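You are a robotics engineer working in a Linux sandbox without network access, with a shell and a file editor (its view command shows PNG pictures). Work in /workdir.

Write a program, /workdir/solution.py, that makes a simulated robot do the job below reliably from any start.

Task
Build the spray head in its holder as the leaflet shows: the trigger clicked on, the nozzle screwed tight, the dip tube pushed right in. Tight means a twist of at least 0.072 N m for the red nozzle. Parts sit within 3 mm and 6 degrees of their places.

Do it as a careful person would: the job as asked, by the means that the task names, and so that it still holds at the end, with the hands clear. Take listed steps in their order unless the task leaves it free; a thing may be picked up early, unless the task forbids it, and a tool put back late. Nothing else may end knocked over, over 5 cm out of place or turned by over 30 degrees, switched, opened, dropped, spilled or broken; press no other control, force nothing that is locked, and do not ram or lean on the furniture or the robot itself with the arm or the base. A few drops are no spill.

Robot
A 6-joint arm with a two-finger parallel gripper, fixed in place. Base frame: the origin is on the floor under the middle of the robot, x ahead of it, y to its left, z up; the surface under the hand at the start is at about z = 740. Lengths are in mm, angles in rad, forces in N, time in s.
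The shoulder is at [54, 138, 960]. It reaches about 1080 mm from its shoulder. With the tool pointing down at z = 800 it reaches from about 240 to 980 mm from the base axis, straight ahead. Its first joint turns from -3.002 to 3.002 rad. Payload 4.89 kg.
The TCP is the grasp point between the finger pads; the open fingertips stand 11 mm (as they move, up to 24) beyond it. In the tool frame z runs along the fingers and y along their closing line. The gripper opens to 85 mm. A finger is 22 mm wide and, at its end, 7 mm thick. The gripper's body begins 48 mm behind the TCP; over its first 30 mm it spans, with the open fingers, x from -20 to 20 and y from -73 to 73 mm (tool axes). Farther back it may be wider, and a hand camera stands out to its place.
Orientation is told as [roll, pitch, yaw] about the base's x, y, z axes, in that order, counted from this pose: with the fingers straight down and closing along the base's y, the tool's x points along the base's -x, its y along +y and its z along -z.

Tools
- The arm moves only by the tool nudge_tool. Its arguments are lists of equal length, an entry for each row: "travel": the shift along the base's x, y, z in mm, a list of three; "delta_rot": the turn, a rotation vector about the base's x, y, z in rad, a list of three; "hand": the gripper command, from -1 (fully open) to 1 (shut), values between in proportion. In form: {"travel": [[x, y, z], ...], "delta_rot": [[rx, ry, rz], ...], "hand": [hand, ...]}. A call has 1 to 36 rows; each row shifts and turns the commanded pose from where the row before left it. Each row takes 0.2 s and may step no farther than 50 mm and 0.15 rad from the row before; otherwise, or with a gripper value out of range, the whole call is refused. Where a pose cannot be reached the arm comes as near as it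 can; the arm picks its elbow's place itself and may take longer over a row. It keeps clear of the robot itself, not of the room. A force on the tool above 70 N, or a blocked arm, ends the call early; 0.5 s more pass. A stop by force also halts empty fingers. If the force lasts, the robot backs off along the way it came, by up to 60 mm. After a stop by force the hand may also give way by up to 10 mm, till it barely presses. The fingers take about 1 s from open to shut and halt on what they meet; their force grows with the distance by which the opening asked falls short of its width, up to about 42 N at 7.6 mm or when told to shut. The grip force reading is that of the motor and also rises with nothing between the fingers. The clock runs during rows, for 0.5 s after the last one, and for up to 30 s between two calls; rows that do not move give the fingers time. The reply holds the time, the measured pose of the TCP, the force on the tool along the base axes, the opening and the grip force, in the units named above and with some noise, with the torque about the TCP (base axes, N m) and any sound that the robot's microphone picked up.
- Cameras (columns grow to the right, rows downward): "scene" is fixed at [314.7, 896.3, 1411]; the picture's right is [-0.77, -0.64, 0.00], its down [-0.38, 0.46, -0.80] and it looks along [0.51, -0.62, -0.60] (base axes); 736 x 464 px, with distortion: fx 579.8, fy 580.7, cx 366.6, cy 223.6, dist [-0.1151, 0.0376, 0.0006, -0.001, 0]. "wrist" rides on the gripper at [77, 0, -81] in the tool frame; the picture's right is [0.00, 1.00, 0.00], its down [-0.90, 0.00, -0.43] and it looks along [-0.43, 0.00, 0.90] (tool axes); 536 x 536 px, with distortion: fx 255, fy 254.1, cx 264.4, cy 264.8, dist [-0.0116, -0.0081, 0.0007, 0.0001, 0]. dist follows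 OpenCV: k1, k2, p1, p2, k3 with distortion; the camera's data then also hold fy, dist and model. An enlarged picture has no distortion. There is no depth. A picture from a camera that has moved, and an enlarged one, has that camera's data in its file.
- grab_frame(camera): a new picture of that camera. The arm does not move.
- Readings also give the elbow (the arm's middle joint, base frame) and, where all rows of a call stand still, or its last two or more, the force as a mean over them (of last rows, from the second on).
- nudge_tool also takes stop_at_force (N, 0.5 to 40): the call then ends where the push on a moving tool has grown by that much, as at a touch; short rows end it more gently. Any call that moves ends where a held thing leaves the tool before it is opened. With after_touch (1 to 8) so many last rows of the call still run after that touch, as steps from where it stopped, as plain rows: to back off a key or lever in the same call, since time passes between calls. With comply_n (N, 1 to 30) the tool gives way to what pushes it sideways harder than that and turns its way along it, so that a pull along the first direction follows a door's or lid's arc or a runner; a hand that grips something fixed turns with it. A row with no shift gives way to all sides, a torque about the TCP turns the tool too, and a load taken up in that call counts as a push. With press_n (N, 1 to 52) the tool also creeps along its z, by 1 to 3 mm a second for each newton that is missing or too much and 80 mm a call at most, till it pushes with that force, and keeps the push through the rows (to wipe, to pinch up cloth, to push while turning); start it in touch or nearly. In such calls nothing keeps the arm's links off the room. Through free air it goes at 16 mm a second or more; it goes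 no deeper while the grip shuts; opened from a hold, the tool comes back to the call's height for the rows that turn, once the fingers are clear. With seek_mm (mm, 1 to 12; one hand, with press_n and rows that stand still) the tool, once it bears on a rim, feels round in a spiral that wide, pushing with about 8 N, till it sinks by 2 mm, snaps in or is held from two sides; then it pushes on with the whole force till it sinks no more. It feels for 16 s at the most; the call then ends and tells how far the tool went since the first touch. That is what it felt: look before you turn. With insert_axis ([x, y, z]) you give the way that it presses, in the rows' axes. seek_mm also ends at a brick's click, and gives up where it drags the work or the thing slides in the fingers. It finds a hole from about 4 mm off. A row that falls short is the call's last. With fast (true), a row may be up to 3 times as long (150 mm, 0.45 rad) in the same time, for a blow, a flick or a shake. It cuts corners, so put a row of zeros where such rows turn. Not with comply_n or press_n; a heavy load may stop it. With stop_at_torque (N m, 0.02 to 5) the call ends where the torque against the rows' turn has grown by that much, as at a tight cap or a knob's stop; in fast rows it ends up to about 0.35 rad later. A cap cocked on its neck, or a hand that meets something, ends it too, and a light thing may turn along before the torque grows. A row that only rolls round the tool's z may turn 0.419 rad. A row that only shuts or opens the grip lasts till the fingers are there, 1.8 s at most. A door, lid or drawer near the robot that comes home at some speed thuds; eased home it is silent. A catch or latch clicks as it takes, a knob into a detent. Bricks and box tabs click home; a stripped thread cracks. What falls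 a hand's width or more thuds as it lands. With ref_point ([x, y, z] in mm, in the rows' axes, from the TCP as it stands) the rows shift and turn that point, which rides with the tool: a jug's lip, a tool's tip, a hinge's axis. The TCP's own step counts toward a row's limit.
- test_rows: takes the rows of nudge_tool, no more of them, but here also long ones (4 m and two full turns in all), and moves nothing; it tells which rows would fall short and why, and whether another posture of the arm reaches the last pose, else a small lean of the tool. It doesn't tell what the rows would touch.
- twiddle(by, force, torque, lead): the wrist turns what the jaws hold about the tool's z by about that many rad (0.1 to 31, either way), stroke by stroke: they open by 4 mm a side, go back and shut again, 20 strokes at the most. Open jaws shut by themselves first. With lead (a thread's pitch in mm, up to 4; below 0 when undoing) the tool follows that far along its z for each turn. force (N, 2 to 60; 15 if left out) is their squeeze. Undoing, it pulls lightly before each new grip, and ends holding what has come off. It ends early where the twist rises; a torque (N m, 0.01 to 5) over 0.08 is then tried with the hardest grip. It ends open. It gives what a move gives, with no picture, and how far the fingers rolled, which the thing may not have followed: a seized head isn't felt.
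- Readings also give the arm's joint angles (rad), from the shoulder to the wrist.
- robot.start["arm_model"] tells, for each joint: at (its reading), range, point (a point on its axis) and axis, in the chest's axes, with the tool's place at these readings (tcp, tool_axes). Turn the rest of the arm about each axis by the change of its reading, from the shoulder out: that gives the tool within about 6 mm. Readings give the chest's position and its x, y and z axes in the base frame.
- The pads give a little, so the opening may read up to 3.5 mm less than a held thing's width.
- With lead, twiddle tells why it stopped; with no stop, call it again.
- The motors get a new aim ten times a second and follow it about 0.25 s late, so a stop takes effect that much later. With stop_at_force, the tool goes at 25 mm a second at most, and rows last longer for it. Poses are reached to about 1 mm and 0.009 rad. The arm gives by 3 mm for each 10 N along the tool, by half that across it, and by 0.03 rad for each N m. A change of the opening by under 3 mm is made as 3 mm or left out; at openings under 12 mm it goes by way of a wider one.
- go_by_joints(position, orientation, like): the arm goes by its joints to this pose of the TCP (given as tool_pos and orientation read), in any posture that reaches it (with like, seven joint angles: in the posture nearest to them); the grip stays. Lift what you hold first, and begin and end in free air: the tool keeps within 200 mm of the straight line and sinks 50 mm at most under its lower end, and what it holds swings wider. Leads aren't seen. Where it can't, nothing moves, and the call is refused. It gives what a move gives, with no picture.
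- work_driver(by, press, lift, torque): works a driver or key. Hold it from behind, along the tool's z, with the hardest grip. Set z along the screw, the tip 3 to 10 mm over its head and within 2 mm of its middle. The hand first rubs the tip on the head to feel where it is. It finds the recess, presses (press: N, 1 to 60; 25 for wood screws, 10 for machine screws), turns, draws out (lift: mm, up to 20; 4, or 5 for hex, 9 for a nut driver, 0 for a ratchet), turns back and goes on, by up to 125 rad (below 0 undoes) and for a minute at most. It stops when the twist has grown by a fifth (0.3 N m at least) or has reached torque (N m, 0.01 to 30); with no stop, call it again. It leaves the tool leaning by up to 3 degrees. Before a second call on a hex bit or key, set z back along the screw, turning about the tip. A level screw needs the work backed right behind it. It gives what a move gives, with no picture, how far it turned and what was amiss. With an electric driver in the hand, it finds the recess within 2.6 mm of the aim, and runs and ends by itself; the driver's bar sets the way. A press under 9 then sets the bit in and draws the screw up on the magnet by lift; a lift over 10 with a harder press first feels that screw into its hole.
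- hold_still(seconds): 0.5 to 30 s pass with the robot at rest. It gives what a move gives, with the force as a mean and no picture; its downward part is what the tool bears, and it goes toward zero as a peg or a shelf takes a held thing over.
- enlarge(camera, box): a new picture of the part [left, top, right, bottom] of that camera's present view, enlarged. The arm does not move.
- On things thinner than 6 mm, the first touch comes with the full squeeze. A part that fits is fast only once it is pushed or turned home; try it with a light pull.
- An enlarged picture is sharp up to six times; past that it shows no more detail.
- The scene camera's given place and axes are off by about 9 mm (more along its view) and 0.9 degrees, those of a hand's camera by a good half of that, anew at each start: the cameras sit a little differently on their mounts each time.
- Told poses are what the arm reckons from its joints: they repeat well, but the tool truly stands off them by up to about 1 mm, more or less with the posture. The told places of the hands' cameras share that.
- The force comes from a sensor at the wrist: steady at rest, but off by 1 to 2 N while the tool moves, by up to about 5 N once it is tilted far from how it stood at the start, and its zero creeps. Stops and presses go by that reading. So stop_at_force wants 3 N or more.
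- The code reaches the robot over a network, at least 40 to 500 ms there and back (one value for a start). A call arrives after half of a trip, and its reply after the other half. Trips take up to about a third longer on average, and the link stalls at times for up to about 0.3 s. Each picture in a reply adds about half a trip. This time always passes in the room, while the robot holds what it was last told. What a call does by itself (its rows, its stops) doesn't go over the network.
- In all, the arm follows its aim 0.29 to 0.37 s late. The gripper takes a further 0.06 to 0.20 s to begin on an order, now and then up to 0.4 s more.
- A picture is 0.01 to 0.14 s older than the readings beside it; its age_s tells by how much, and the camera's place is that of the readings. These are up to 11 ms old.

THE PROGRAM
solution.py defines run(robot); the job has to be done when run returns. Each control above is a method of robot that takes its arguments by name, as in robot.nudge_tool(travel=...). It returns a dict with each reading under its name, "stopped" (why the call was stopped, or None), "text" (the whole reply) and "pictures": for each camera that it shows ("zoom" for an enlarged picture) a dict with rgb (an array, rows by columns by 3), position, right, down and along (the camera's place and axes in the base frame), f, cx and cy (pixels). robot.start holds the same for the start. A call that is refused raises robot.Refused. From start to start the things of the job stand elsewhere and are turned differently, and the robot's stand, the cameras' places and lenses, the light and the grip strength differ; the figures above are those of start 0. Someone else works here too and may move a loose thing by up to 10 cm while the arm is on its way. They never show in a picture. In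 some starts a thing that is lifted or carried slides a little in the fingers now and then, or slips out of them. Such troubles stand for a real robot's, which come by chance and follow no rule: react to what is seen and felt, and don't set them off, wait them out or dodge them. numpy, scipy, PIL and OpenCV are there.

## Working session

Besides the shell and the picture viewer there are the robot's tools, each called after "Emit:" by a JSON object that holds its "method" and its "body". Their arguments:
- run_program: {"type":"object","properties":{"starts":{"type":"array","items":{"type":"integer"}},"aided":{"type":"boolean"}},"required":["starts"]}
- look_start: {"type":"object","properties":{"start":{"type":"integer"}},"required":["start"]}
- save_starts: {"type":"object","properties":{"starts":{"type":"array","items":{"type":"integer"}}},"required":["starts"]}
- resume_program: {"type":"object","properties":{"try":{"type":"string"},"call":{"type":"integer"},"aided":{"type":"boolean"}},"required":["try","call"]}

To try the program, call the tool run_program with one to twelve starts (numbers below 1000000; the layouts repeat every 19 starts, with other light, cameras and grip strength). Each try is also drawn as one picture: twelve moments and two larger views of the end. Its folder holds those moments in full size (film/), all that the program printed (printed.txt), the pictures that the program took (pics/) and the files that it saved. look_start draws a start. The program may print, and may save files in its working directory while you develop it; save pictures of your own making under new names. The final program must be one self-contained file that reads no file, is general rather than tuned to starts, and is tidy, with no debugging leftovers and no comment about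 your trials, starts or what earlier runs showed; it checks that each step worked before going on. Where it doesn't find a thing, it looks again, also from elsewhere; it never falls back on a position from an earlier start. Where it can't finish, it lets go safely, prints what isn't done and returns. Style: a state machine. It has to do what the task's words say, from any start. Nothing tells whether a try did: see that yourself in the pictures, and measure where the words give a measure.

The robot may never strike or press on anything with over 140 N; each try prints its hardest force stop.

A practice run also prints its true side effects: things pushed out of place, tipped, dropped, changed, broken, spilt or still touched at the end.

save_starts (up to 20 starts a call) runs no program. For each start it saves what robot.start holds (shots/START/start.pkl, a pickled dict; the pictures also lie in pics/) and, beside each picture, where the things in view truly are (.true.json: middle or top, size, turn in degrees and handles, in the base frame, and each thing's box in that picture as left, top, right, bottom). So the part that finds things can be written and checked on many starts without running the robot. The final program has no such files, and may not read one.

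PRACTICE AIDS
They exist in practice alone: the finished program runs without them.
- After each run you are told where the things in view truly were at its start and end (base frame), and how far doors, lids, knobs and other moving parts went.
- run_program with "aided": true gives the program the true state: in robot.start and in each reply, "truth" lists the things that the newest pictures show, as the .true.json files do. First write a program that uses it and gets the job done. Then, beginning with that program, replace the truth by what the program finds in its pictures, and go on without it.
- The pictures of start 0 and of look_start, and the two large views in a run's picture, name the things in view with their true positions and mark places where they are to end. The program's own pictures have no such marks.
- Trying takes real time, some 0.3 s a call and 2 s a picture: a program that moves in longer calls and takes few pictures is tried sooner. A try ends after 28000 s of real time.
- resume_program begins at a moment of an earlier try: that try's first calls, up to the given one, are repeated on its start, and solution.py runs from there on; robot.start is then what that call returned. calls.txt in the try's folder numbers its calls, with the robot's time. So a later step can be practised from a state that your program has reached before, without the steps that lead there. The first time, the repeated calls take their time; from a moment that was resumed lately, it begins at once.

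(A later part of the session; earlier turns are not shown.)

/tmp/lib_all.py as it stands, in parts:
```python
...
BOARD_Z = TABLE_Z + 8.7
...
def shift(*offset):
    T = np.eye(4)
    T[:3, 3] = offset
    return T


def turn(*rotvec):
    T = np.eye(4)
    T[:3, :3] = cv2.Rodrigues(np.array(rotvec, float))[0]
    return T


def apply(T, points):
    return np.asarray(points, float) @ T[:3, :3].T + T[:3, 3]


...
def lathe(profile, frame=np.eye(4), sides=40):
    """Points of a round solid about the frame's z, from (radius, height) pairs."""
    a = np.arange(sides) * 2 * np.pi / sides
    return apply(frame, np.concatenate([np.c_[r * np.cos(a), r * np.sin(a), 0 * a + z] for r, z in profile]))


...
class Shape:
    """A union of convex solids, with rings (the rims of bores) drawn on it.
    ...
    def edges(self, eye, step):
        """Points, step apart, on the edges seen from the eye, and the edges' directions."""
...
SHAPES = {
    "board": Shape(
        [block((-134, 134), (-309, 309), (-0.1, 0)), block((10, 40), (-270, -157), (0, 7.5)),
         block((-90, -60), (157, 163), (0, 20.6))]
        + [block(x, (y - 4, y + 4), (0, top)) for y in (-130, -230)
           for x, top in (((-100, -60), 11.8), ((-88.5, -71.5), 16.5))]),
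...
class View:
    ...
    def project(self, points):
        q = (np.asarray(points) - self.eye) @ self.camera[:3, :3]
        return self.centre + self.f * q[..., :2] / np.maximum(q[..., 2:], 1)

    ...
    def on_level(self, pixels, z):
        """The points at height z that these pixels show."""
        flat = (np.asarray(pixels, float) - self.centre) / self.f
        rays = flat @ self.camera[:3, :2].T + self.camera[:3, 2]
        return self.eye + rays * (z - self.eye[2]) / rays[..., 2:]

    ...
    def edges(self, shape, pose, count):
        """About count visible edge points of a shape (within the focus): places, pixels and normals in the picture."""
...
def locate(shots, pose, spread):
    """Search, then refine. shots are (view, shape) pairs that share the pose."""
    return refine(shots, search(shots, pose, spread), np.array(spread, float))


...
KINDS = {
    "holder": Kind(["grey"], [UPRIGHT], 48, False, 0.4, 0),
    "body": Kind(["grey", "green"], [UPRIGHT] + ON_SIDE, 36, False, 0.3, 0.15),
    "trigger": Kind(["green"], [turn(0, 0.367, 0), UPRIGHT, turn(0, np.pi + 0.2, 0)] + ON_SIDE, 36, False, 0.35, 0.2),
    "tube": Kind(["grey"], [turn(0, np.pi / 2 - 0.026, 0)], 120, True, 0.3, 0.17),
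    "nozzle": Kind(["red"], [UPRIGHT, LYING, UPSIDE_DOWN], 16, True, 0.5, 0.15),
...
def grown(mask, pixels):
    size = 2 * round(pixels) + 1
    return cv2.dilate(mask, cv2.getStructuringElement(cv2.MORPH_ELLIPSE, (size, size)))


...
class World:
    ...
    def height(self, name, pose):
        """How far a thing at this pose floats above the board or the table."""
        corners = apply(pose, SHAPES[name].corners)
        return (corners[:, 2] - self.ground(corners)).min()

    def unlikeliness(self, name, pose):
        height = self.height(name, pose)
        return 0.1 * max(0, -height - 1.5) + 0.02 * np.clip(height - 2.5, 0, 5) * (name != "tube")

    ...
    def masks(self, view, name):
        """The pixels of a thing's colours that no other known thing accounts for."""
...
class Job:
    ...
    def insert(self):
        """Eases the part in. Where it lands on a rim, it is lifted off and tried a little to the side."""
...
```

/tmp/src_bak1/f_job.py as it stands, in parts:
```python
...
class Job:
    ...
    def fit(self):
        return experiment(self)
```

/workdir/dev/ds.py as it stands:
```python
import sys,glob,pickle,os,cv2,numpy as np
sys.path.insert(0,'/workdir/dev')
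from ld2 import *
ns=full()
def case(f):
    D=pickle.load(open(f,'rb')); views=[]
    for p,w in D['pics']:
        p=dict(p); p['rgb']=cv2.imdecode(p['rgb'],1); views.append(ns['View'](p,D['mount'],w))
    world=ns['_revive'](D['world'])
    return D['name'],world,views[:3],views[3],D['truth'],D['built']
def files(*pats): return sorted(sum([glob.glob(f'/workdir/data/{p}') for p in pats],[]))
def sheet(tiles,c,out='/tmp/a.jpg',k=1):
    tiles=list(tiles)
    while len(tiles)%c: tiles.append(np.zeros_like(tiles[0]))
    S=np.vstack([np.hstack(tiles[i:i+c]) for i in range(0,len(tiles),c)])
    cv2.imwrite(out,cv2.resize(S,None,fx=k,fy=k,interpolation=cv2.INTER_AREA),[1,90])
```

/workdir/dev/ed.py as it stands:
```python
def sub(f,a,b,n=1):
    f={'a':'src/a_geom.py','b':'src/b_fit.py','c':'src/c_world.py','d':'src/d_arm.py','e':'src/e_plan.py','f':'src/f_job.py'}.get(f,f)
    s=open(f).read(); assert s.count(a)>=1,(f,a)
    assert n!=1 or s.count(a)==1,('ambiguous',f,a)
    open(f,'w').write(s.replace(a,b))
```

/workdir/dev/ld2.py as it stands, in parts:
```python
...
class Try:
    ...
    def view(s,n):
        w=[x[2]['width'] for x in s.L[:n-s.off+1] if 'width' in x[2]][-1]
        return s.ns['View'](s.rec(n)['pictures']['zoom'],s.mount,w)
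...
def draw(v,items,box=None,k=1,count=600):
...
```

View /tmp/a.jpg

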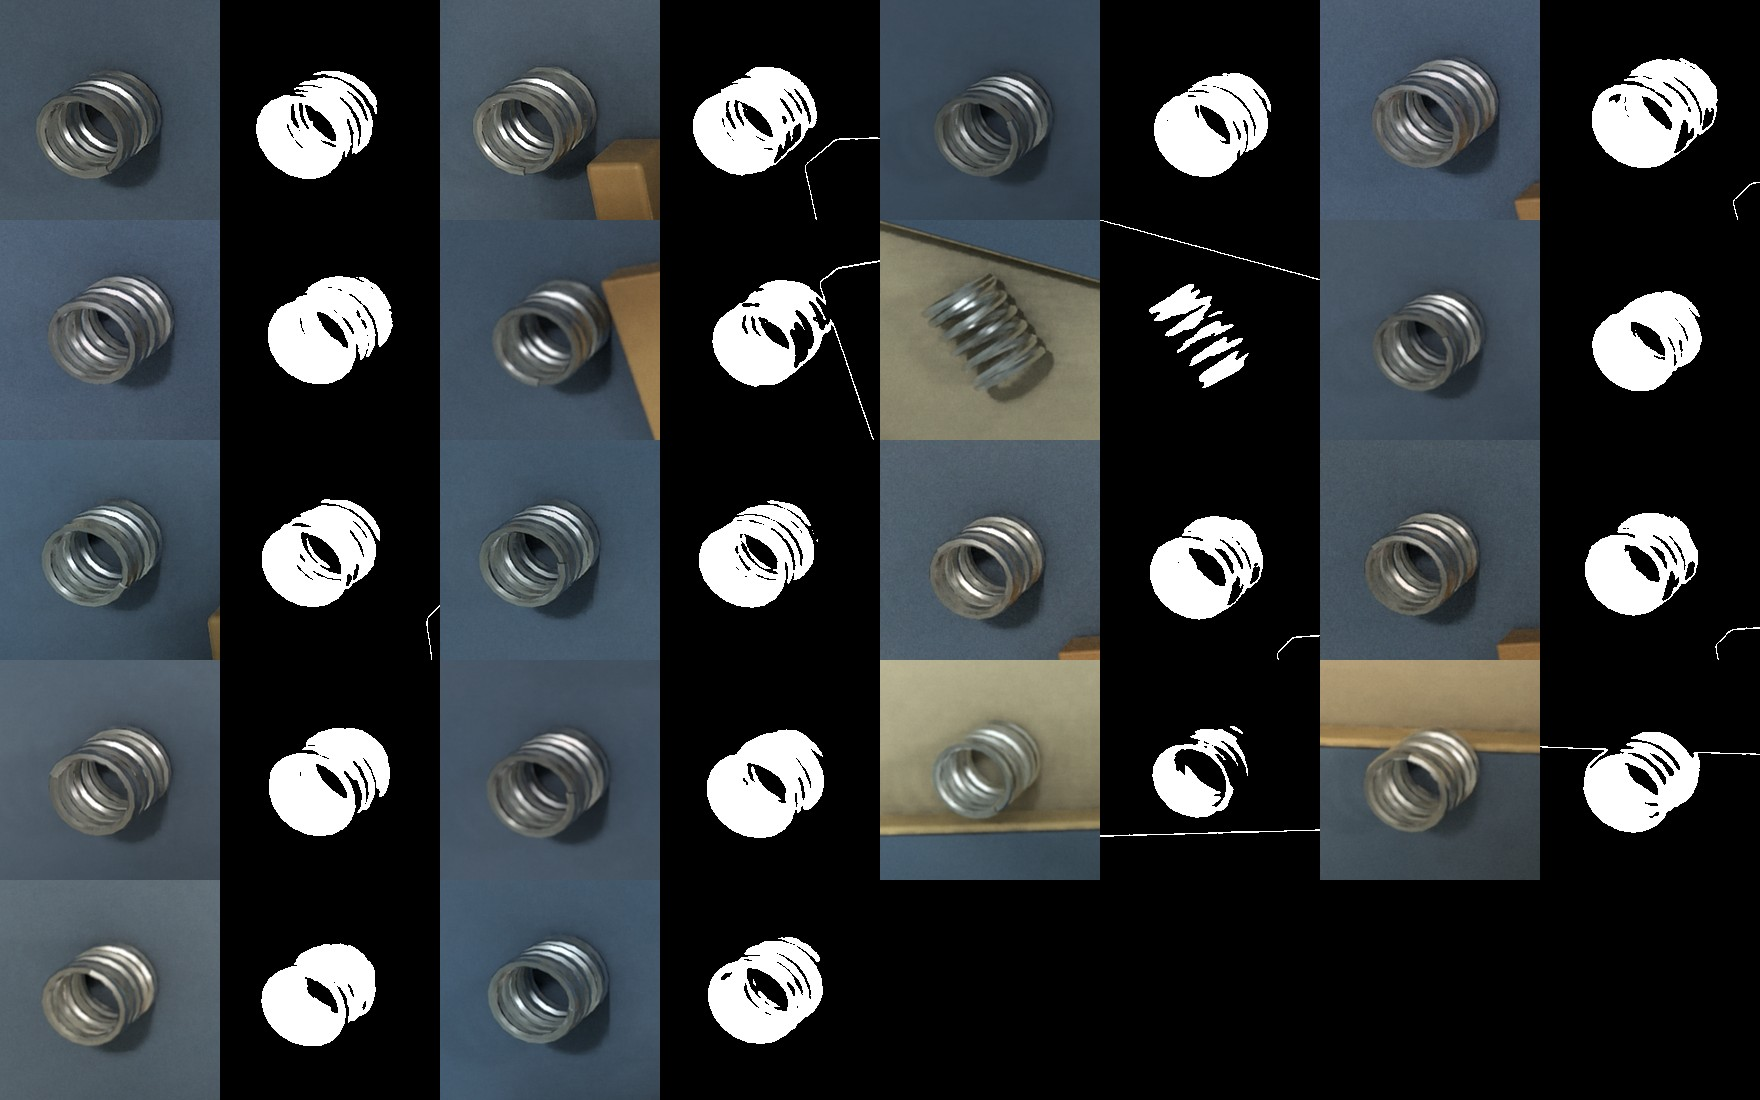

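```bash
cd /workdir; cp -r src /workdir/dev/src_022; python3 - <<'E'
import sys; sys.path.insert(0,'dev')
from ed import sub
sub('a','''    "spring": Shape([lathe([(5.6, 0), (5.6, 13.6)])]),''','''    "spring": Shape([lathe([(5.6, 0), (5.6, 13.6)])], [(4.3, turn(np.pi, 0, 0)), (4.3, shift(0, 0, 13.6))]),''')
sub('b','''def slide(shots, pose, reach):''','''def carve(views, misfits, shape, point, is_round):
    """Different poses near a point, in any attitude, at which a shape covers the least misfit in the pictures."""
    random = np.random.default_rng(0)
    skin = [shape.skin[0]]
    for _ in range(70):
        skin.append(shape.skin[cKDTree(skin).query(shape.skin)[0].argmax()])
    skin = np.array(skin) - shape.middle

    def cost(middles, turns):
        points = middles[:, None] + skin @ turns.transpose(0, 2, 1)
        pixels = [view.project(points).clip(0, view.size - 1).astype(int) for view in views]
        return sum(misfit[at[..., 1], at[..., 0]].mean(1) for misfit, at in zip(misfits, pixels))

    middles = point + random.uniform(-1, 1, (4000, 3)) * (8 + shape.radius / 4) + (0, 0, 5)
    turns = Rotation.from_quat(random.normal(size=(4000, 4))).as_matrix()
    best = np.argsort(cost(middles, turns))[:50]
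    for spread in 0.4 * 0.8 ** np.arange(16):
        changes = random.normal(0, spread, (50, 30, 6)) * random.random((50, 30, 1)) * (np.arange(30) > 0)[:, None]
        changes = changes.reshape(-1, 6)
        middles = middles[best].repeat(30, 0) + changes[:, :3] * (10 + shape.radius / 2)
        turns = Rotation.from_rotvec(changes[:, 3:]).as_matrix() @ turns[best].repeat(30, 0)
        costs = cost(middles, turns)
        best = costs.reshape(50, 30).argmin(1) + 30 * np.arange(50)
    poses, axes = [], slice(2 * is_round, 3)
    for k in best[np.argsort(costs[best])]:
        pose = np.r_[np.c_[turns[k], middles[k] - turns[k] @ shape.middle], [(0, 0, 0, 1)]]
        if all(norm((pose - other)[:3, axes]) > 0.4 or norm(apply(pose - other, shape.middle)) > 5 for other in poses):
            poses.append(pose)
    return poses


def slide(shots, pose, reach):''')
E
cat > dev/t_carve.py <<'E'
import sys,time; sys.path.insert(0,'/workdir/dev')
from ds import *
globals().update(ns)
def misfit(self, view, name):
    scale = view.scale(view.on_level(view.size / 2, BOARD_Z))
    mask = np.uint8(sum(self.masks(view, name)) > 0.6)
    mask = grown(1 - grown(1 - mask, 0.2 * scale), 1.7 * scale)
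    d = cv2.distanceTransform(1-mask, cv2.DIST_L2, 3) - cv2.distanceTransform(mask, cv2.DIST_L2, 3)
    m = np.sqrt((d / scale + 1.5).clip(0, 30)+0.25)-0.5
    m[[0,-1]]=m[:,[0,-1]]=1.5
    return m
tiles=[]
for f in files(*sys.argv[1:]):
    name,w,views,wide,t,b=case(f); shape=SHAPES[name]
    t0=time.time()
    point=views[0].on_level(views[0].size/2,BOARD_Z+8)
    ms=[misfit(w,v,name) for v in views]
    poses=carve(views,ms,shape,point,KINDS[name].is_round)[:6]
    t1=time.time()
    shots=[(v,shape) for v in views]
    fits=[locate(shots,p,(1.5,1.5,2,0.1,0.1,0.1)) for p in poses]
    def cost(p):
        return np.mean([m[tuple(v.project(apply(p,shape.skin)).clip(0,535).astype(int).T[::-1])].mean() for v,m in zip(views,ms)])
    rate=[fit.support-0.5*cost(fit.pose)-w.unlikeliness(name,fit.pose) for fit in fits]
    k=int(np.argmax(rate)); p=fits[k].pose
    print(os.path.basename(f)[:-4],k,' '.join(f"{x.support:.2f}/{cost(x.pose):.2f}/{x.pose[2,2]:.1f}" for x in fits),'err',(apply(p,shape.middle)-t['centre']).round(1),'tilt %.0f/%d'%(np.degrees(np.arccos(p[2,2])),t['tilt']),'h%.1f'%w.height(name,p),'%.1f %.1f'%(t1-t0,time.time()-t1))
    tiles.append(cv2.resize(draw(views[1],[(shape,p)],k=2),(400,400),interpolation=cv2.INTER_AREA))
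sheet(tiles[:20],5)
E
python3 dev/t_carve.py 'spring_022s4[178]*' 'spring_022s39*' 'piston_022s4[2-6]*'
```

```text
piston_022s42_122 1 0.75/0.13/-0.6 0.77/0.12/0.6 0.32/0.13/0.9 0.29/0.20/-0.9 0.74/0.12/0.6 0.21/0.32/0.9 err [ 1.2 -0.5 -0.6] tilt 51/53 h-0.9 0.7 1.1
piston_022s42_157 4 0.76/0.13/-0.6 0.79/0.13/0.6 0.36/0.18/1.0 0.26/0.25/-0.9 0.80/0.13/0.6 0.32/0.27/0.1 err [ 1.3 -0.4 -0.8] tilt 52/53 h-1.1 0.6 1.2
piston_022s42_192 1 0.72/0.12/-0.6 0.78/0.12/0.6 0.40/0.15/0.8 0.39/0.16/-0.8 0.39/0.19/-0.3 0.25/0.20/-1.0 err [ 1.3 -0.1 -0.9] tilt 51/53 h-1.2 0.7 1.1
piston_022s42_227 1 0.79/0.13/-0.6 0.82/0.12/0.6 0.31/0.14/1.0 0.29/0.21/-0.9 0.32/0.24/-0.2 0.32/0.26/0.1 err [ 1.3 -0.3 -1. ] tilt 52/53 h-1.3 0.7 1.2
piston_022s42_262 1 0.74/0.13/-0.6 0.83/0.12/0.6 0.32/0.14/1.0 0.28/0.20/-0.9 0.74/0.13/-0.6 0.34/0.24/-0.9 err [ 1.4 -0.3 -0.8] tilt 52/53 h-1.0 0.7 1.1
piston_022s42_297 1 0.67/0.13/-0.6 0.78/0.12/0.6 0.31/0.14/0.9 0.31/0.19/-0.9 0.36/0.21/0.3 0.32/0.26/0.5 err [ 1.3 -0.3 -0.9] tilt 52/53 h-1.1 0.7 1.1
piston_022s42_332 1 0.69/0.12/-0.6 0.78/0.12/0.6 0.32/0.14/1.0 0.26/0.19/-0.9 0.74/0.12/0.6 0.27/0.18/-1.0 err [ 1.3 -0.3 -0.9] tilt 51/53 h-1.2 0.7 1.0
piston_022s42_353 1 0.71/0.13/-0.6 0.76/0.12/0.6 0.30/0.21/-0.9 0.74/0.13/0.6 0.34/0.22/-0.3 0.23/0.24/1.0 err [ 1.1 -0.3 -0.9] tilt 51/53 h-1.2 0.7 1.3
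piston_022s42_96 1 0.87/0.07/-1.0 0.90/0.07/1.0 err [ 1.5 -0.6 -0.5] tilt 0/0 h0.0 0.6 0.5
piston_022s43_121 1 0.83/0.01/-1.0 0.80/0.01/1.0 err [-0.2 -0.6  0.5] tilt 1/0 h0.9 0.6 0.5
piston_022s44_123 1 0.85/0.04/-1.0 0.84/0.04/1.0 err [ 0.9 -0.3  0.9] tilt 1/0 h1.3 0.7 0.5
piston_022s45_122 1 0.78/0.00/-1.0 0.77/0.01/1.0 err [0.5 0.3 0.8] tilt 1/0 h1.2 0.7 0.5
piston_022s46_102 1 0.84/0.06/-1.0 0.84/0.06/1.0 err [ 1.4 -0.2  0.6] tilt 0/0 h1.0 0.5 0.5
piston_022s46_130 0 0.72/0.05/1.0 0.75/0.06/-1.0 err [ 1.1 -0.3  0.6] tilt 0/0 h1.1 0.6 0.6
spring_022s39_66 0 0.65/0.12/1.0 0.66/0.18/-1.0 0.55/0.28/-0.9 0.45/0.28/0.9 0.49/0.37/-0.5 0.47/0.42/-0.1 err [0.5 0.  0. ] tilt 5/0 h0.1 0.6 1.1
spring_022s41_108 1 0.58/0.31/1.0 0.74/0.28/-0.0 0.56/0.37/-1.0 0.73/0.28/0.0 0.55/0.33/0.9 0.53/0.40/-0.6 err [-0.2 -0.3  0.1] tilt 91/90 h0.4 0.6 1.2
spring_022s41_117 1 0.58/0.36/-0.9 0.77/0.27/0.0 0.59/0.36/0.9 0.69/0.28/-0.0 0.53/0.35/-0.9 0.58/0.29/1.0 err [-0.2 -0.1 -0.1] tilt 89/90 h0.3 0.8 1.2
spring_022s41_266 1 0.14/0.09/0.8 0.18/0.08/-0.3 0.12/0.07/-0.2 0.09/0.07/0.2 0.16/0.08/-0.8 0.10/0.08/-0.2 err [-387.2  356.4    4.5] tilt 109/90 h2.9 0.7 1.3
spring_022s41_90 1 0.54/0.32/1.0 0.75/0.28/0.0 0.74/0.28/-0.0 0.57/0.30/-1.0 0.60/0.31/-0.9 0.55/0.39/-0.4 err [ 0.  -0.2  0. ] tilt 88/90 h0.3 0.7 1.1
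spring_022s41_99 4 0.66/0.31/0.1 0.61/0.34/-1.0 0.58/0.31/1.0 0.54/0.37/0.9 0.72/0.29/-0.1 0.55/0.31/-1.0 err [ 0.4 -0.2  0. ] tilt 97/90 h-0.3 0.7 1.2
spring_022s47_107 0 0.70/0.17/1.0 0.66/0.17/-1.0 0.56/0.30/-0.9 0.55/0.39/0.8 0.51/0.39/-0.9 0.53/0.39/0.8 err [-0.3 -0.1 -0.7] tilt 5/0 h-1.0 0.6 1.2
spring_022s47_118 0 0.68/0.15/1.0 0.61/0.14/-1.0 0.57/0.29/-0.9 0.53/0.31/0.9 0.55/0.34/0.7 0.50/0.41/-0.7 err [-0.  -0.7 -0. ] tilt 4/0 h-0.2 0.7 1.2
spring_022s47_129 1 0.69/0.17/-1.0 0.72/0.16/1.0 0.62/0.28/0.9 0.62/0.41/0.9 0.57/0.34/-0.9 0.54/0.47/0.7 err [-0.2 -0.4  0.3] tilt 5/0 h0.0 0.7 1.2
spring_022s47_140 1 0.70/0.16/1.0 0.73/0.16/-1.0 0.62/0.33/0.9 0.62/0.26/-1.0 0.55/0.29/0.9 0.57/0.37/0.8 err [-0.1 -0.6  0.7] tilt 178/0 h0.7 0.7 1.2
spring_022s47_151 0 0.74/0.16/1.0 0.72/0.16/-1.0 0.60/0.30/0.9 0.57/0.36/0.9 0.63/0.36/-0.9 0.51/0.33/-0.8 err [ 0.2 -0.6 -0.2] tilt 1/0 h-0.0 0.7 1.1
spring_022s47_162 1 0.71/0.18/1.0 0.71/0.17/-1.0 0.60/0.30/-0.9 0.56/0.33/0.9 0.60/0.28/0.9 0.43/0.40/0.5 err [-0.  -0.8  0.3] tilt 178/0 h0.3 0.7 1.1
spring_022s47_173 1 0.71/0.17/1.0 0.70/0.15/-1.0 0.58/0.32/-0.9 0.54/0.36/0.7 0.44/0.42/-0.7 0.56/0.44/0.6 err [ 0.  -0.6  0.4] tilt 177/0 h0.3 0.7 1.2
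spring_022s47_184 1 0.71/0.18/-1.0 0.72/0.18/1.0 0.56/0.36/-0.9 0.57/0.37/-0.9 0.59/0.33/0.9 0.60/0.36/0.9 err [-0.1 -0.7  0.3] tilt 1/0 h0.4 0.7 1.1
spring_022s47_66 1 0.73/0.17/1.0 0.75/0.17/-1.0 0.65/0.18/-1.0 0.61/0.29/-1.0 0.65/0.18/1.0 0.56/0.34/0.9 err [-0.  -0.7  0.1] tilt 179/0 h0.2 0.6 1.2
spring_022s47_77 0 0.72/0.17/-1.0 0.70/0.17/1.0 0.57/0.23/1.0 0.59/0.32/0.9 0.58/0.41/0.8 0.49/0.33/0.8 err [-0.1 -0.7  0.2] tilt 180/0 h0.4 0.7 1.3
spring_022s47_96 0 0.72/0.16/1.0 0.69/0.16/-1.0 0.53/0.43/0.8 0.54/0.38/0.7 0.47/0.42/0.4 0.48/0.50/-0.3 err [-0.  -0.6  0.1] tilt 2/0 h0.2 0.7 1.1
spring_022s48_102 0 0.76/0.05/1.0 0.70/0.04/-1.0 0.69/0.10/1.0 0.58/0.14/0.9 0.55/0.22/-0.9 0.59/0.22/0.8 err [ 1.7 -1.  -1.5] tilt 1/0 h-1.1 0.7 1.2
spring_022s48_125 0 0.71/0.04/-1.0 0.71/0.04/1.0 0.63/0.17/-0.9 0.53/0.21/-0.9 0.60/0.20/0.9 0.55/0.33/0.5 err [ 0.9 -1.1  0.2] tilt 176/0 h0.3 0.7 1.2
spring_022s48_86 1 0.71/0.05/-1.0 0.72/0.04/1.0 0.65/0.12/-1.0 0.63/0.16/0.9 0.55/0.22/0.9 0.54/0.13/1.0 err [ 1.4 -1.4 -0.6] tilt 3/0 h-0.3 0.6 1.3
```

```bash
cd /workdir; python3 - <<'E'
import sys; sys.path.insert(0,'dev')
from ed import sub
sub('dev/t_carve.py',"""    rate=[fit.support-0.5*cost(fit.pose)-w.unlikeliness(name,fit.pose) for fit in fits]
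""","""    n=np.array([sum(len(v.edges(shape,x.pose,450)[0]) for v in views) for x in fits]); n=n/n.mean()
    rate=[(fit.support-0.35)*m-0.5*cost(fit.pose)-w.unlikeliness(name,fit.pose) for fit,m in zip(fits,n)]
""")
sub('dev/t_carve.py',"""' '.join(f"{x.support:.2f}/{cost(x.pose):.2f}/{x.pose[2,2]:.1f}" for x in fits)""","""' '.join(f"{r:.2f}({x.support:.2f}/{cost(x.pose):.2f}/{x.pose[2,2]:.1f})" for r,x in sorted(zip(rate,fits),key=lambda e:-e[0])[:3])""")
sub('dev/t_carve.py',"""    def cost(p):""","""    if shape.ends: fits=[locate(shots, slide(shots, fit.pose, 12), (2, 2, 2, .03,.03, 0.02)) for fit in fits]
    def cost(p):""")
E
(python3 dev/t_carve.py 'piston_022s42_1[25]*' 'piston_022s4[3-4]*' 'nozzle_022s4[3689]*' 'pin_022s4[3-6]*' 'trigger_022s4[57]*' > /tmp/o1.txt &  python3 dev/t_carve.py 'body_022*' 'tube_022s39_[23]*' 'tube_022s4[3-9]_[23]*' > /tmp/o2.txt; wait); cat /tmp/o1.txt /tmp/o2.txt
```

```text
nozzle_022s43_259 0 0.39(0.79/0.05/0.0) 0.20(0.65/0.05/0.0) -0.35(0.24/0.12/-1.0) err [-0.8 -1.1  0.6] tilt 89/90 h-0.0 0.6 1.1
nozzle_022s43_276 0 0.41(0.78/0.04/0.0) 0.20(0.64/0.05/0.0) -0.25(0.34/0.11/0.8) err [-0.8 -1.1  0.7] tilt 90/90 h0.1 0.6 1.3
nozzle_022s43_293 0 0.58(0.97/0.04/0.0) 0.24(0.69/0.06/0.0) 0.06(0.43/0.07/-0.2) err [-0.9 -1.3  0.6] tilt 90/90 h0.0 0.6 0.9
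nozzle_022s43_316 1 0.43(0.81/0.02/1.0) 0.18(0.53/0.02/-1.0) -0.16(0.29/0.23/0.2) err [ 0.  -0.4  0.7] tilt 0/0 h1.0 0.4 1.1
nozzle_022s46_272 0 0.54(0.96/0.06/0.0) 0.20(0.66/0.05/-0.0) -0.22(0.24/0.10/1.0) err [ 1.  -0.6  1. ] tilt 89/90 h0.4 0.6 1.0
nozzle_022s46_295 0 0.40(0.78/0.02/0.0) 0.25(0.70/0.03/-0.0) 0.14(0.54/0.05/0.1) err [ 1.5 -0.2  1.5] tilt 89/90 h1.2 0.7 1.2
nozzle_022s46_318 1 0.48(0.89/0.02/1.0) 0.18(0.53/0.03/-1.0) -0.22(0.24/0.21/0.8) err [ 1.  -0.1  1.2] tilt 0/0 h1.5 0.6 1.3
nozzle_022s48_292 0 0.43(0.88/0.02/0.0) 0.15(0.57/0.04/0.0) -0.21(0.28/0.08/1.0) err [ 0.5 -1.2  0.4] tilt 90/90 h-0.2 0.6 1.1
nozzle_022s48_315 1 0.49(0.88/0.02/1.0) 0.16(0.55/0.02/-1.0) -0.37(0.27/0.24/0.6) err [ 0.7 -0.8  0.4] tilt 0/0 h0.7 0.5 1.0
nozzle_022s48_341 0 0.46(0.99/0.06/0.0) 0.22(0.61/0.06/0.0) -0.22(0.35/0.16/1.0) err [ 0.5 -0.6  0.8] tilt 90/90 h0.6 0.6 1.3
nozzle_022s48_364 0 0.53(0.98/0.01/0.0) 0.24(0.64/0.03/-0.0) -0.14(0.27/0.09/-1.0) err [ 1.3 -0.1  0.7] tilt 90/90 h0.5 0.9 1.3
nozzle_022s48_387 0 0.40(0.81/0.03/1.0) 0.13(0.53/0.03/-1.0) -0.16(0.27/0.17/0.9) err [ 1.3 -0.4  0.5] tilt 1/0 h0.6 0.6 1.0
nozzle_022s49_204 0 0.58(0.95/0.05/0.0) 0.23(0.67/0.06/0.0) -0.41(0.28/0.16/1.0) err [ 0.2 -0.4  0.2] tilt 90/90 h-0.4 0.4 1.0
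nozzle_022s49_227 0 0.39(0.78/0.02/0.0) 0.22(0.67/0.03/0.0) -0.31(0.27/0.13/1.0) err [ 0.1 -0.2  0.7] tilt 90/90 h0.5 0.7 1.3
nozzle_022s49_250 1 0.37(0.81/0.04/1.0) 0.02(0.48/0.04/-1.0) -0.23(0.25/0.24/-0.5) err [ 0.9 -0.3 -0. ] tilt 1/0 h0.2 0.7 1.3
pin_022s43_201 1 0.32(0.75/0.16/1.0) 0.30(0.72/0.14/-1.0) err [-0.6 -0.9  0.8] tilt 1/0 h1.1 0.6 0.4
pin_022s43_226 0 0.38(0.80/0.13/-1.0) 0.37(0.79/0.14/1.0) err [-0.3 -1.2  0.7] tilt 179/0 h0.9 0.6 0.4
pin_022s44_212 1 0.39(0.82/0.15/-1.0) 0.36(0.79/0.16/1.0) err [ 1.3 -0.5  0.7] tilt 179/0 h1.0 0.6 0.5
pin_022s45_370 1 0.25(0.71/0.21/1.0) 0.23(0.68/0.19/-1.0) err [0.  0.1 1.1] tilt 0/0 h1.4 0.6 0.5
pin_022s46_240 1 0.44(0.85/0.12/-1.0) 0.42(0.84/0.14/1.0) err [ 1.3 -0.3  0.9] tilt 180/0 h1.2 0.6 0.5
piston_022s42_122 1 0.40(0.77/0.12/0.6) 0.37(0.74/0.12/0.6) 0.26(0.75/0.13/-0.6) err [ 1.2 -0.5 -0.6] tilt 51/53 h-0.9 0.6 1.1
piston_022s42_157 4 0.45(0.80/0.13/0.6) 0.44(0.79/0.13/0.6) 0.28(0.76/0.13/-0.6) err [ 1.3 -0.4 -0.8] tilt 52/53 h-1.1 0.7 1.2
piston_022s43_121 1 0.55(0.80/0.01/1.0) 0.06(0.83/0.01/-1.0) err [-0.2 -0.6  0.5] tilt 1/0 h0.9 0.7 0.6
piston_022s44_123 1 0.59(0.84/0.04/1.0) 0.10(0.85/0.04/-1.0) err [ 0.9 -0.3  0.9] tilt 1/0 h1.3 0.7 0.5
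trigger_022s45_154 4 -2.92(0.31/0.05/0.6) -3.07(0.27/0.03/0.1) -3.42(0.29/0.03/0.1) err [  6.9 -13.7   3.2] tilt 53/21 h-30.0 0.7 1.1
trigger_022s45_163 0 -2.86(0.30/0.04/0.1) -3.63(0.26/0.03/0.1) -3.65(0.25/0.01/0.6) err [ 6.  -7.2  2.6] tilt 86/21 h-29.5 0.7 1.0
trigger_022s45_172 1 -2.98(0.25/0.03/0.6) -3.39(0.28/0.03/0.1) -4.10(0.27/0.01/0.6) err [ 3.5 -7.1  2.5] tilt 54/21 h-30.2 0.7 1.3
trigger_022s45_219 0 0.47(0.82/0.00/0.9) 0.32(0.66/0.01/0.9) 0.07(0.44/0.04/0.9) err [0.8 0.7 0.9] tilt 21/21 h1.9 0.5 1.5
trigger_022s45_266 0 0.16(0.51/0.03/0.9) -0.50(0.38/0.10/-0.9) -0.55(0.36/0.09/0.8) err [ 0.7 -0.1  0.7] tilt 27/21 h-0.5 0.6 1.6
trigger_022s45_313 0 0.42(0.78/0.00/0.9) 0.25(0.60/0.01/0.9) 0.04(0.43/0.09/0.9) err [ 0.2 -0.   0.5] tilt 21/21 h1.4 0.7 1.7
trigger_022s47_248 0 0.54(0.83/0.00/1.0) 0.04(0.58/0.05/-0.9) -2.04(0.26/0.10/0.2) err [-0.8 -0.6  0.8] tilt 0/1 h1.9 0.7 1.4
trigger_022s47_272 1 0.38(0.73/0.04/0.0) 0.37(0.72/0.05/0.0) -0.02(0.51/0.06/0.0) err [-0.5 -0.4  0.5] tilt 88/90 h-0.0 0.6 1.2
trigger_022s47_281 0 0.02(0.54/0.05/0.0) -1.85(0.26/0.28/0.3) -3.95(0.25/0.22/-0.2) err [-0.7 -0.1 -0.8] tilt 89/90 h-3.2 0.5 0.9
trigger_022s47_290 0 -0.13(0.54/0.06/0.0) -2.39(0.29/0.11/-0.1) -4.12(0.22/0.20/-0.4) err [ 0.  -0.6 -1.8] tilt 89/90 h-4.7 0.5 1.2
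trigger_022s47_299 0 0.26(0.62/0.05/0.0) -1.95(0.26/0.28/0.3) -2.43(0.27/0.12/-0.2) err [-0.4 -0.1 -0.8] tilt 90/90 h-1.6 0.6 1.3
body_022s39_31 0 0.46(0.76/0.03/1.0) 0.10(0.56/0.04/1.0) -1.57(0.44/0.10/1.0) err [-0.2  0.4  1.2] tilt 0/0 h1.5 0.8 1.4
body_022s41_31 0 -0.36(0.42/0.06/1.0) -2.03(0.41/0.14/0.8) -2.96(0.52/0.07/-1.0) err [ 3.2 -0.9 -7.1] tilt 5/0 h-5.7 0.7 1.3
body_022s41_57 0 0.61(0.85/0.00/1.0) -2.73(0.35/0.14/0.9) -2.88(0.46/0.07/-1.0) err [-0.2 -0.3  1.2] tilt 0/0 h1.5 0.7 1.3
body_022s42_31 0 0.47(0.75/0.01/1.0) -0.61(0.38/0.05/1.0) -0.88(0.37/0.03/1.0) err [ 1.7  0.1 -0.5] tilt 0/0 h-0.3 0.8 1.2
body_022s43_31 0 0.53(0.83/0.01/1.0) 0.14(0.58/0.01/1.0) -1.81(0.40/0.09/1.0) err [-0.2 -1.   0.5] tilt 0/0 h0.7 0.7 1.1
body_022s44_31 0 0.60(0.87/0.01/1.0) -0.28(0.52/0.04/1.0) -2.33(0.48/0.14/0.9) err [ 0.4 -0.5  1.3] tilt 0/0 h1.4 0.8 1.5
body_022s45_31 1 -0.72(0.38/0.09/1.0) -1.79(0.37/0.08/0.9) -1.82(0.34/0.12/0.9) err [ 3.3  1.3 -6.8] tilt 9/0 h-8.6 0.8 1.5
body_022s45_54 0 0.46(0.77/0.08/1.0) -1.41(0.40/0.15/1.0) -2.43(0.36/0.14/-0.8) err [0.2 0.6 0.7] tilt 1/0 h0.9 0.6 1.3
body_022s46_33 0 0.51(0.81/0.01/1.0) -0.03(0.48/0.03/1.0) -0.54(0.41/0.05/1.0) err [1.  0.3 1. ] tilt 0/0 h1.2 0.8 1.7
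body_022s47_31 0 0.51(0.76/0.01/1.0) -0.47(0.40/0.06/1.0) -2.60(0.49/0.11/-0.9) err [-0.7 -0.7  0.4] tilt 0/0 h0.7 1.0 1.1
body_022s48_31 0 0.52(0.82/0.00/1.0) -2.82(0.37/0.08/0.8) -3.57(0.52/0.02/-1.0) err [ 0.7 -1.2  0.6] tilt 0/0 h0.8 0.6 1.2
body_022s49_31 0 -0.70(0.49/0.06/1.0) -2.49(0.42/0.12/0.9) -3.05(0.44/0.11/0.9) err [ 1.1 -0.1 -5.6] tilt 8/0 h-9.8 0.6 1.0
tube_022s39_257 0 0.52(0.93/0.10/-0.1) 0.50(0.92/0.10/-0.1) 0.02(0.71/0.15/-0.1) err [0.7 1.1 0.6] tilt 95/5 h0.6 0.7 3.4
tube_022s39_281 0 0.55(0.86/0.03/0.0) 0.53(0.85/0.03/0.0) 0.11(0.65/0.31/-0.0) err [-0.3  0.1  1. ] tilt 89/2 h1.1 0.5 3.5
tube_022s39_329 0 0.45(0.80/0.07/0.0) 0.45(0.79/0.07/0.0) 0.22(0.73/0.27/0.0) err [0.4 0.4 1.1] tilt 89/2 h1.4 0.6 3.6
tube_022s43_349 1 0.57(0.91/0.06/-0.0) 0.56(0.90/0.07/-0.0) 0.53(0.89/0.07/-0.0) err [-0.3 -0.8  0.5] tilt 90/0 h0.9 0.7 3.8
tube_022s43_374 3 0.58(0.90/0.03/0.0) 0.56(0.90/0.02/0.0) 0.54(0.88/0.02/0.0) err [ 0.2 -1.4  0.4] tilt 89/2 h0.6 0.6 3.7
tube_022s44_277 0 0.55(0.90/0.10/0.0) 0.16(0.65/0.29/0.0) 0.15(0.74/0.25/-0.0) err [ 1.1 -0.7  0.6] tilt 89/2 h0.6 0.7 3.8
tube_022s44_300 0 0.57(0.90/0.02/0.0) 0.52(0.87/0.03/0.0) 0.52(0.87/0.03/0.0) err [ 1.3 -0.4  1. ] tilt 89/2 h1.1 0.6 3.9
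tube_022s46_351 0 0.38(0.91/0.38/0.0) 0.36(0.90/0.38/0.0) -0.10(0.68/0.52/0.1) err [ 1.4 -0.2  1. ] tilt 90/0 h9.9 0.6 4.0
tube_022s49_283 3 0.58(0.93/0.02/0.0) 0.56(0.91/0.02/0.0) 0.56(0.91/0.02/0.0) err [ 0.5 -0.1 -0.1] tilt 89/2 h0.2 0.6 3.7
```

```bash
cd /workdir; python3 - <<'E'
import sys; sys.path.insert(0,'/workdir/dev')
from ds import *
globals().update(ns)
tiles=[]
for f in files('trigger_022s45_154*','trigger_022s47_290*','body_022s49_31*'):
    name,w,views,wide,t,b=case(f)
    for v in views:
        m=w.masks(v,name)
        tiles+= [v.rgb[...,::-1],np.uint8(np.dstack([m[0],m[-1],m[0]])*255)]
sheet(tiles,6,k=0.55)
E
```

```text
(no output)
```

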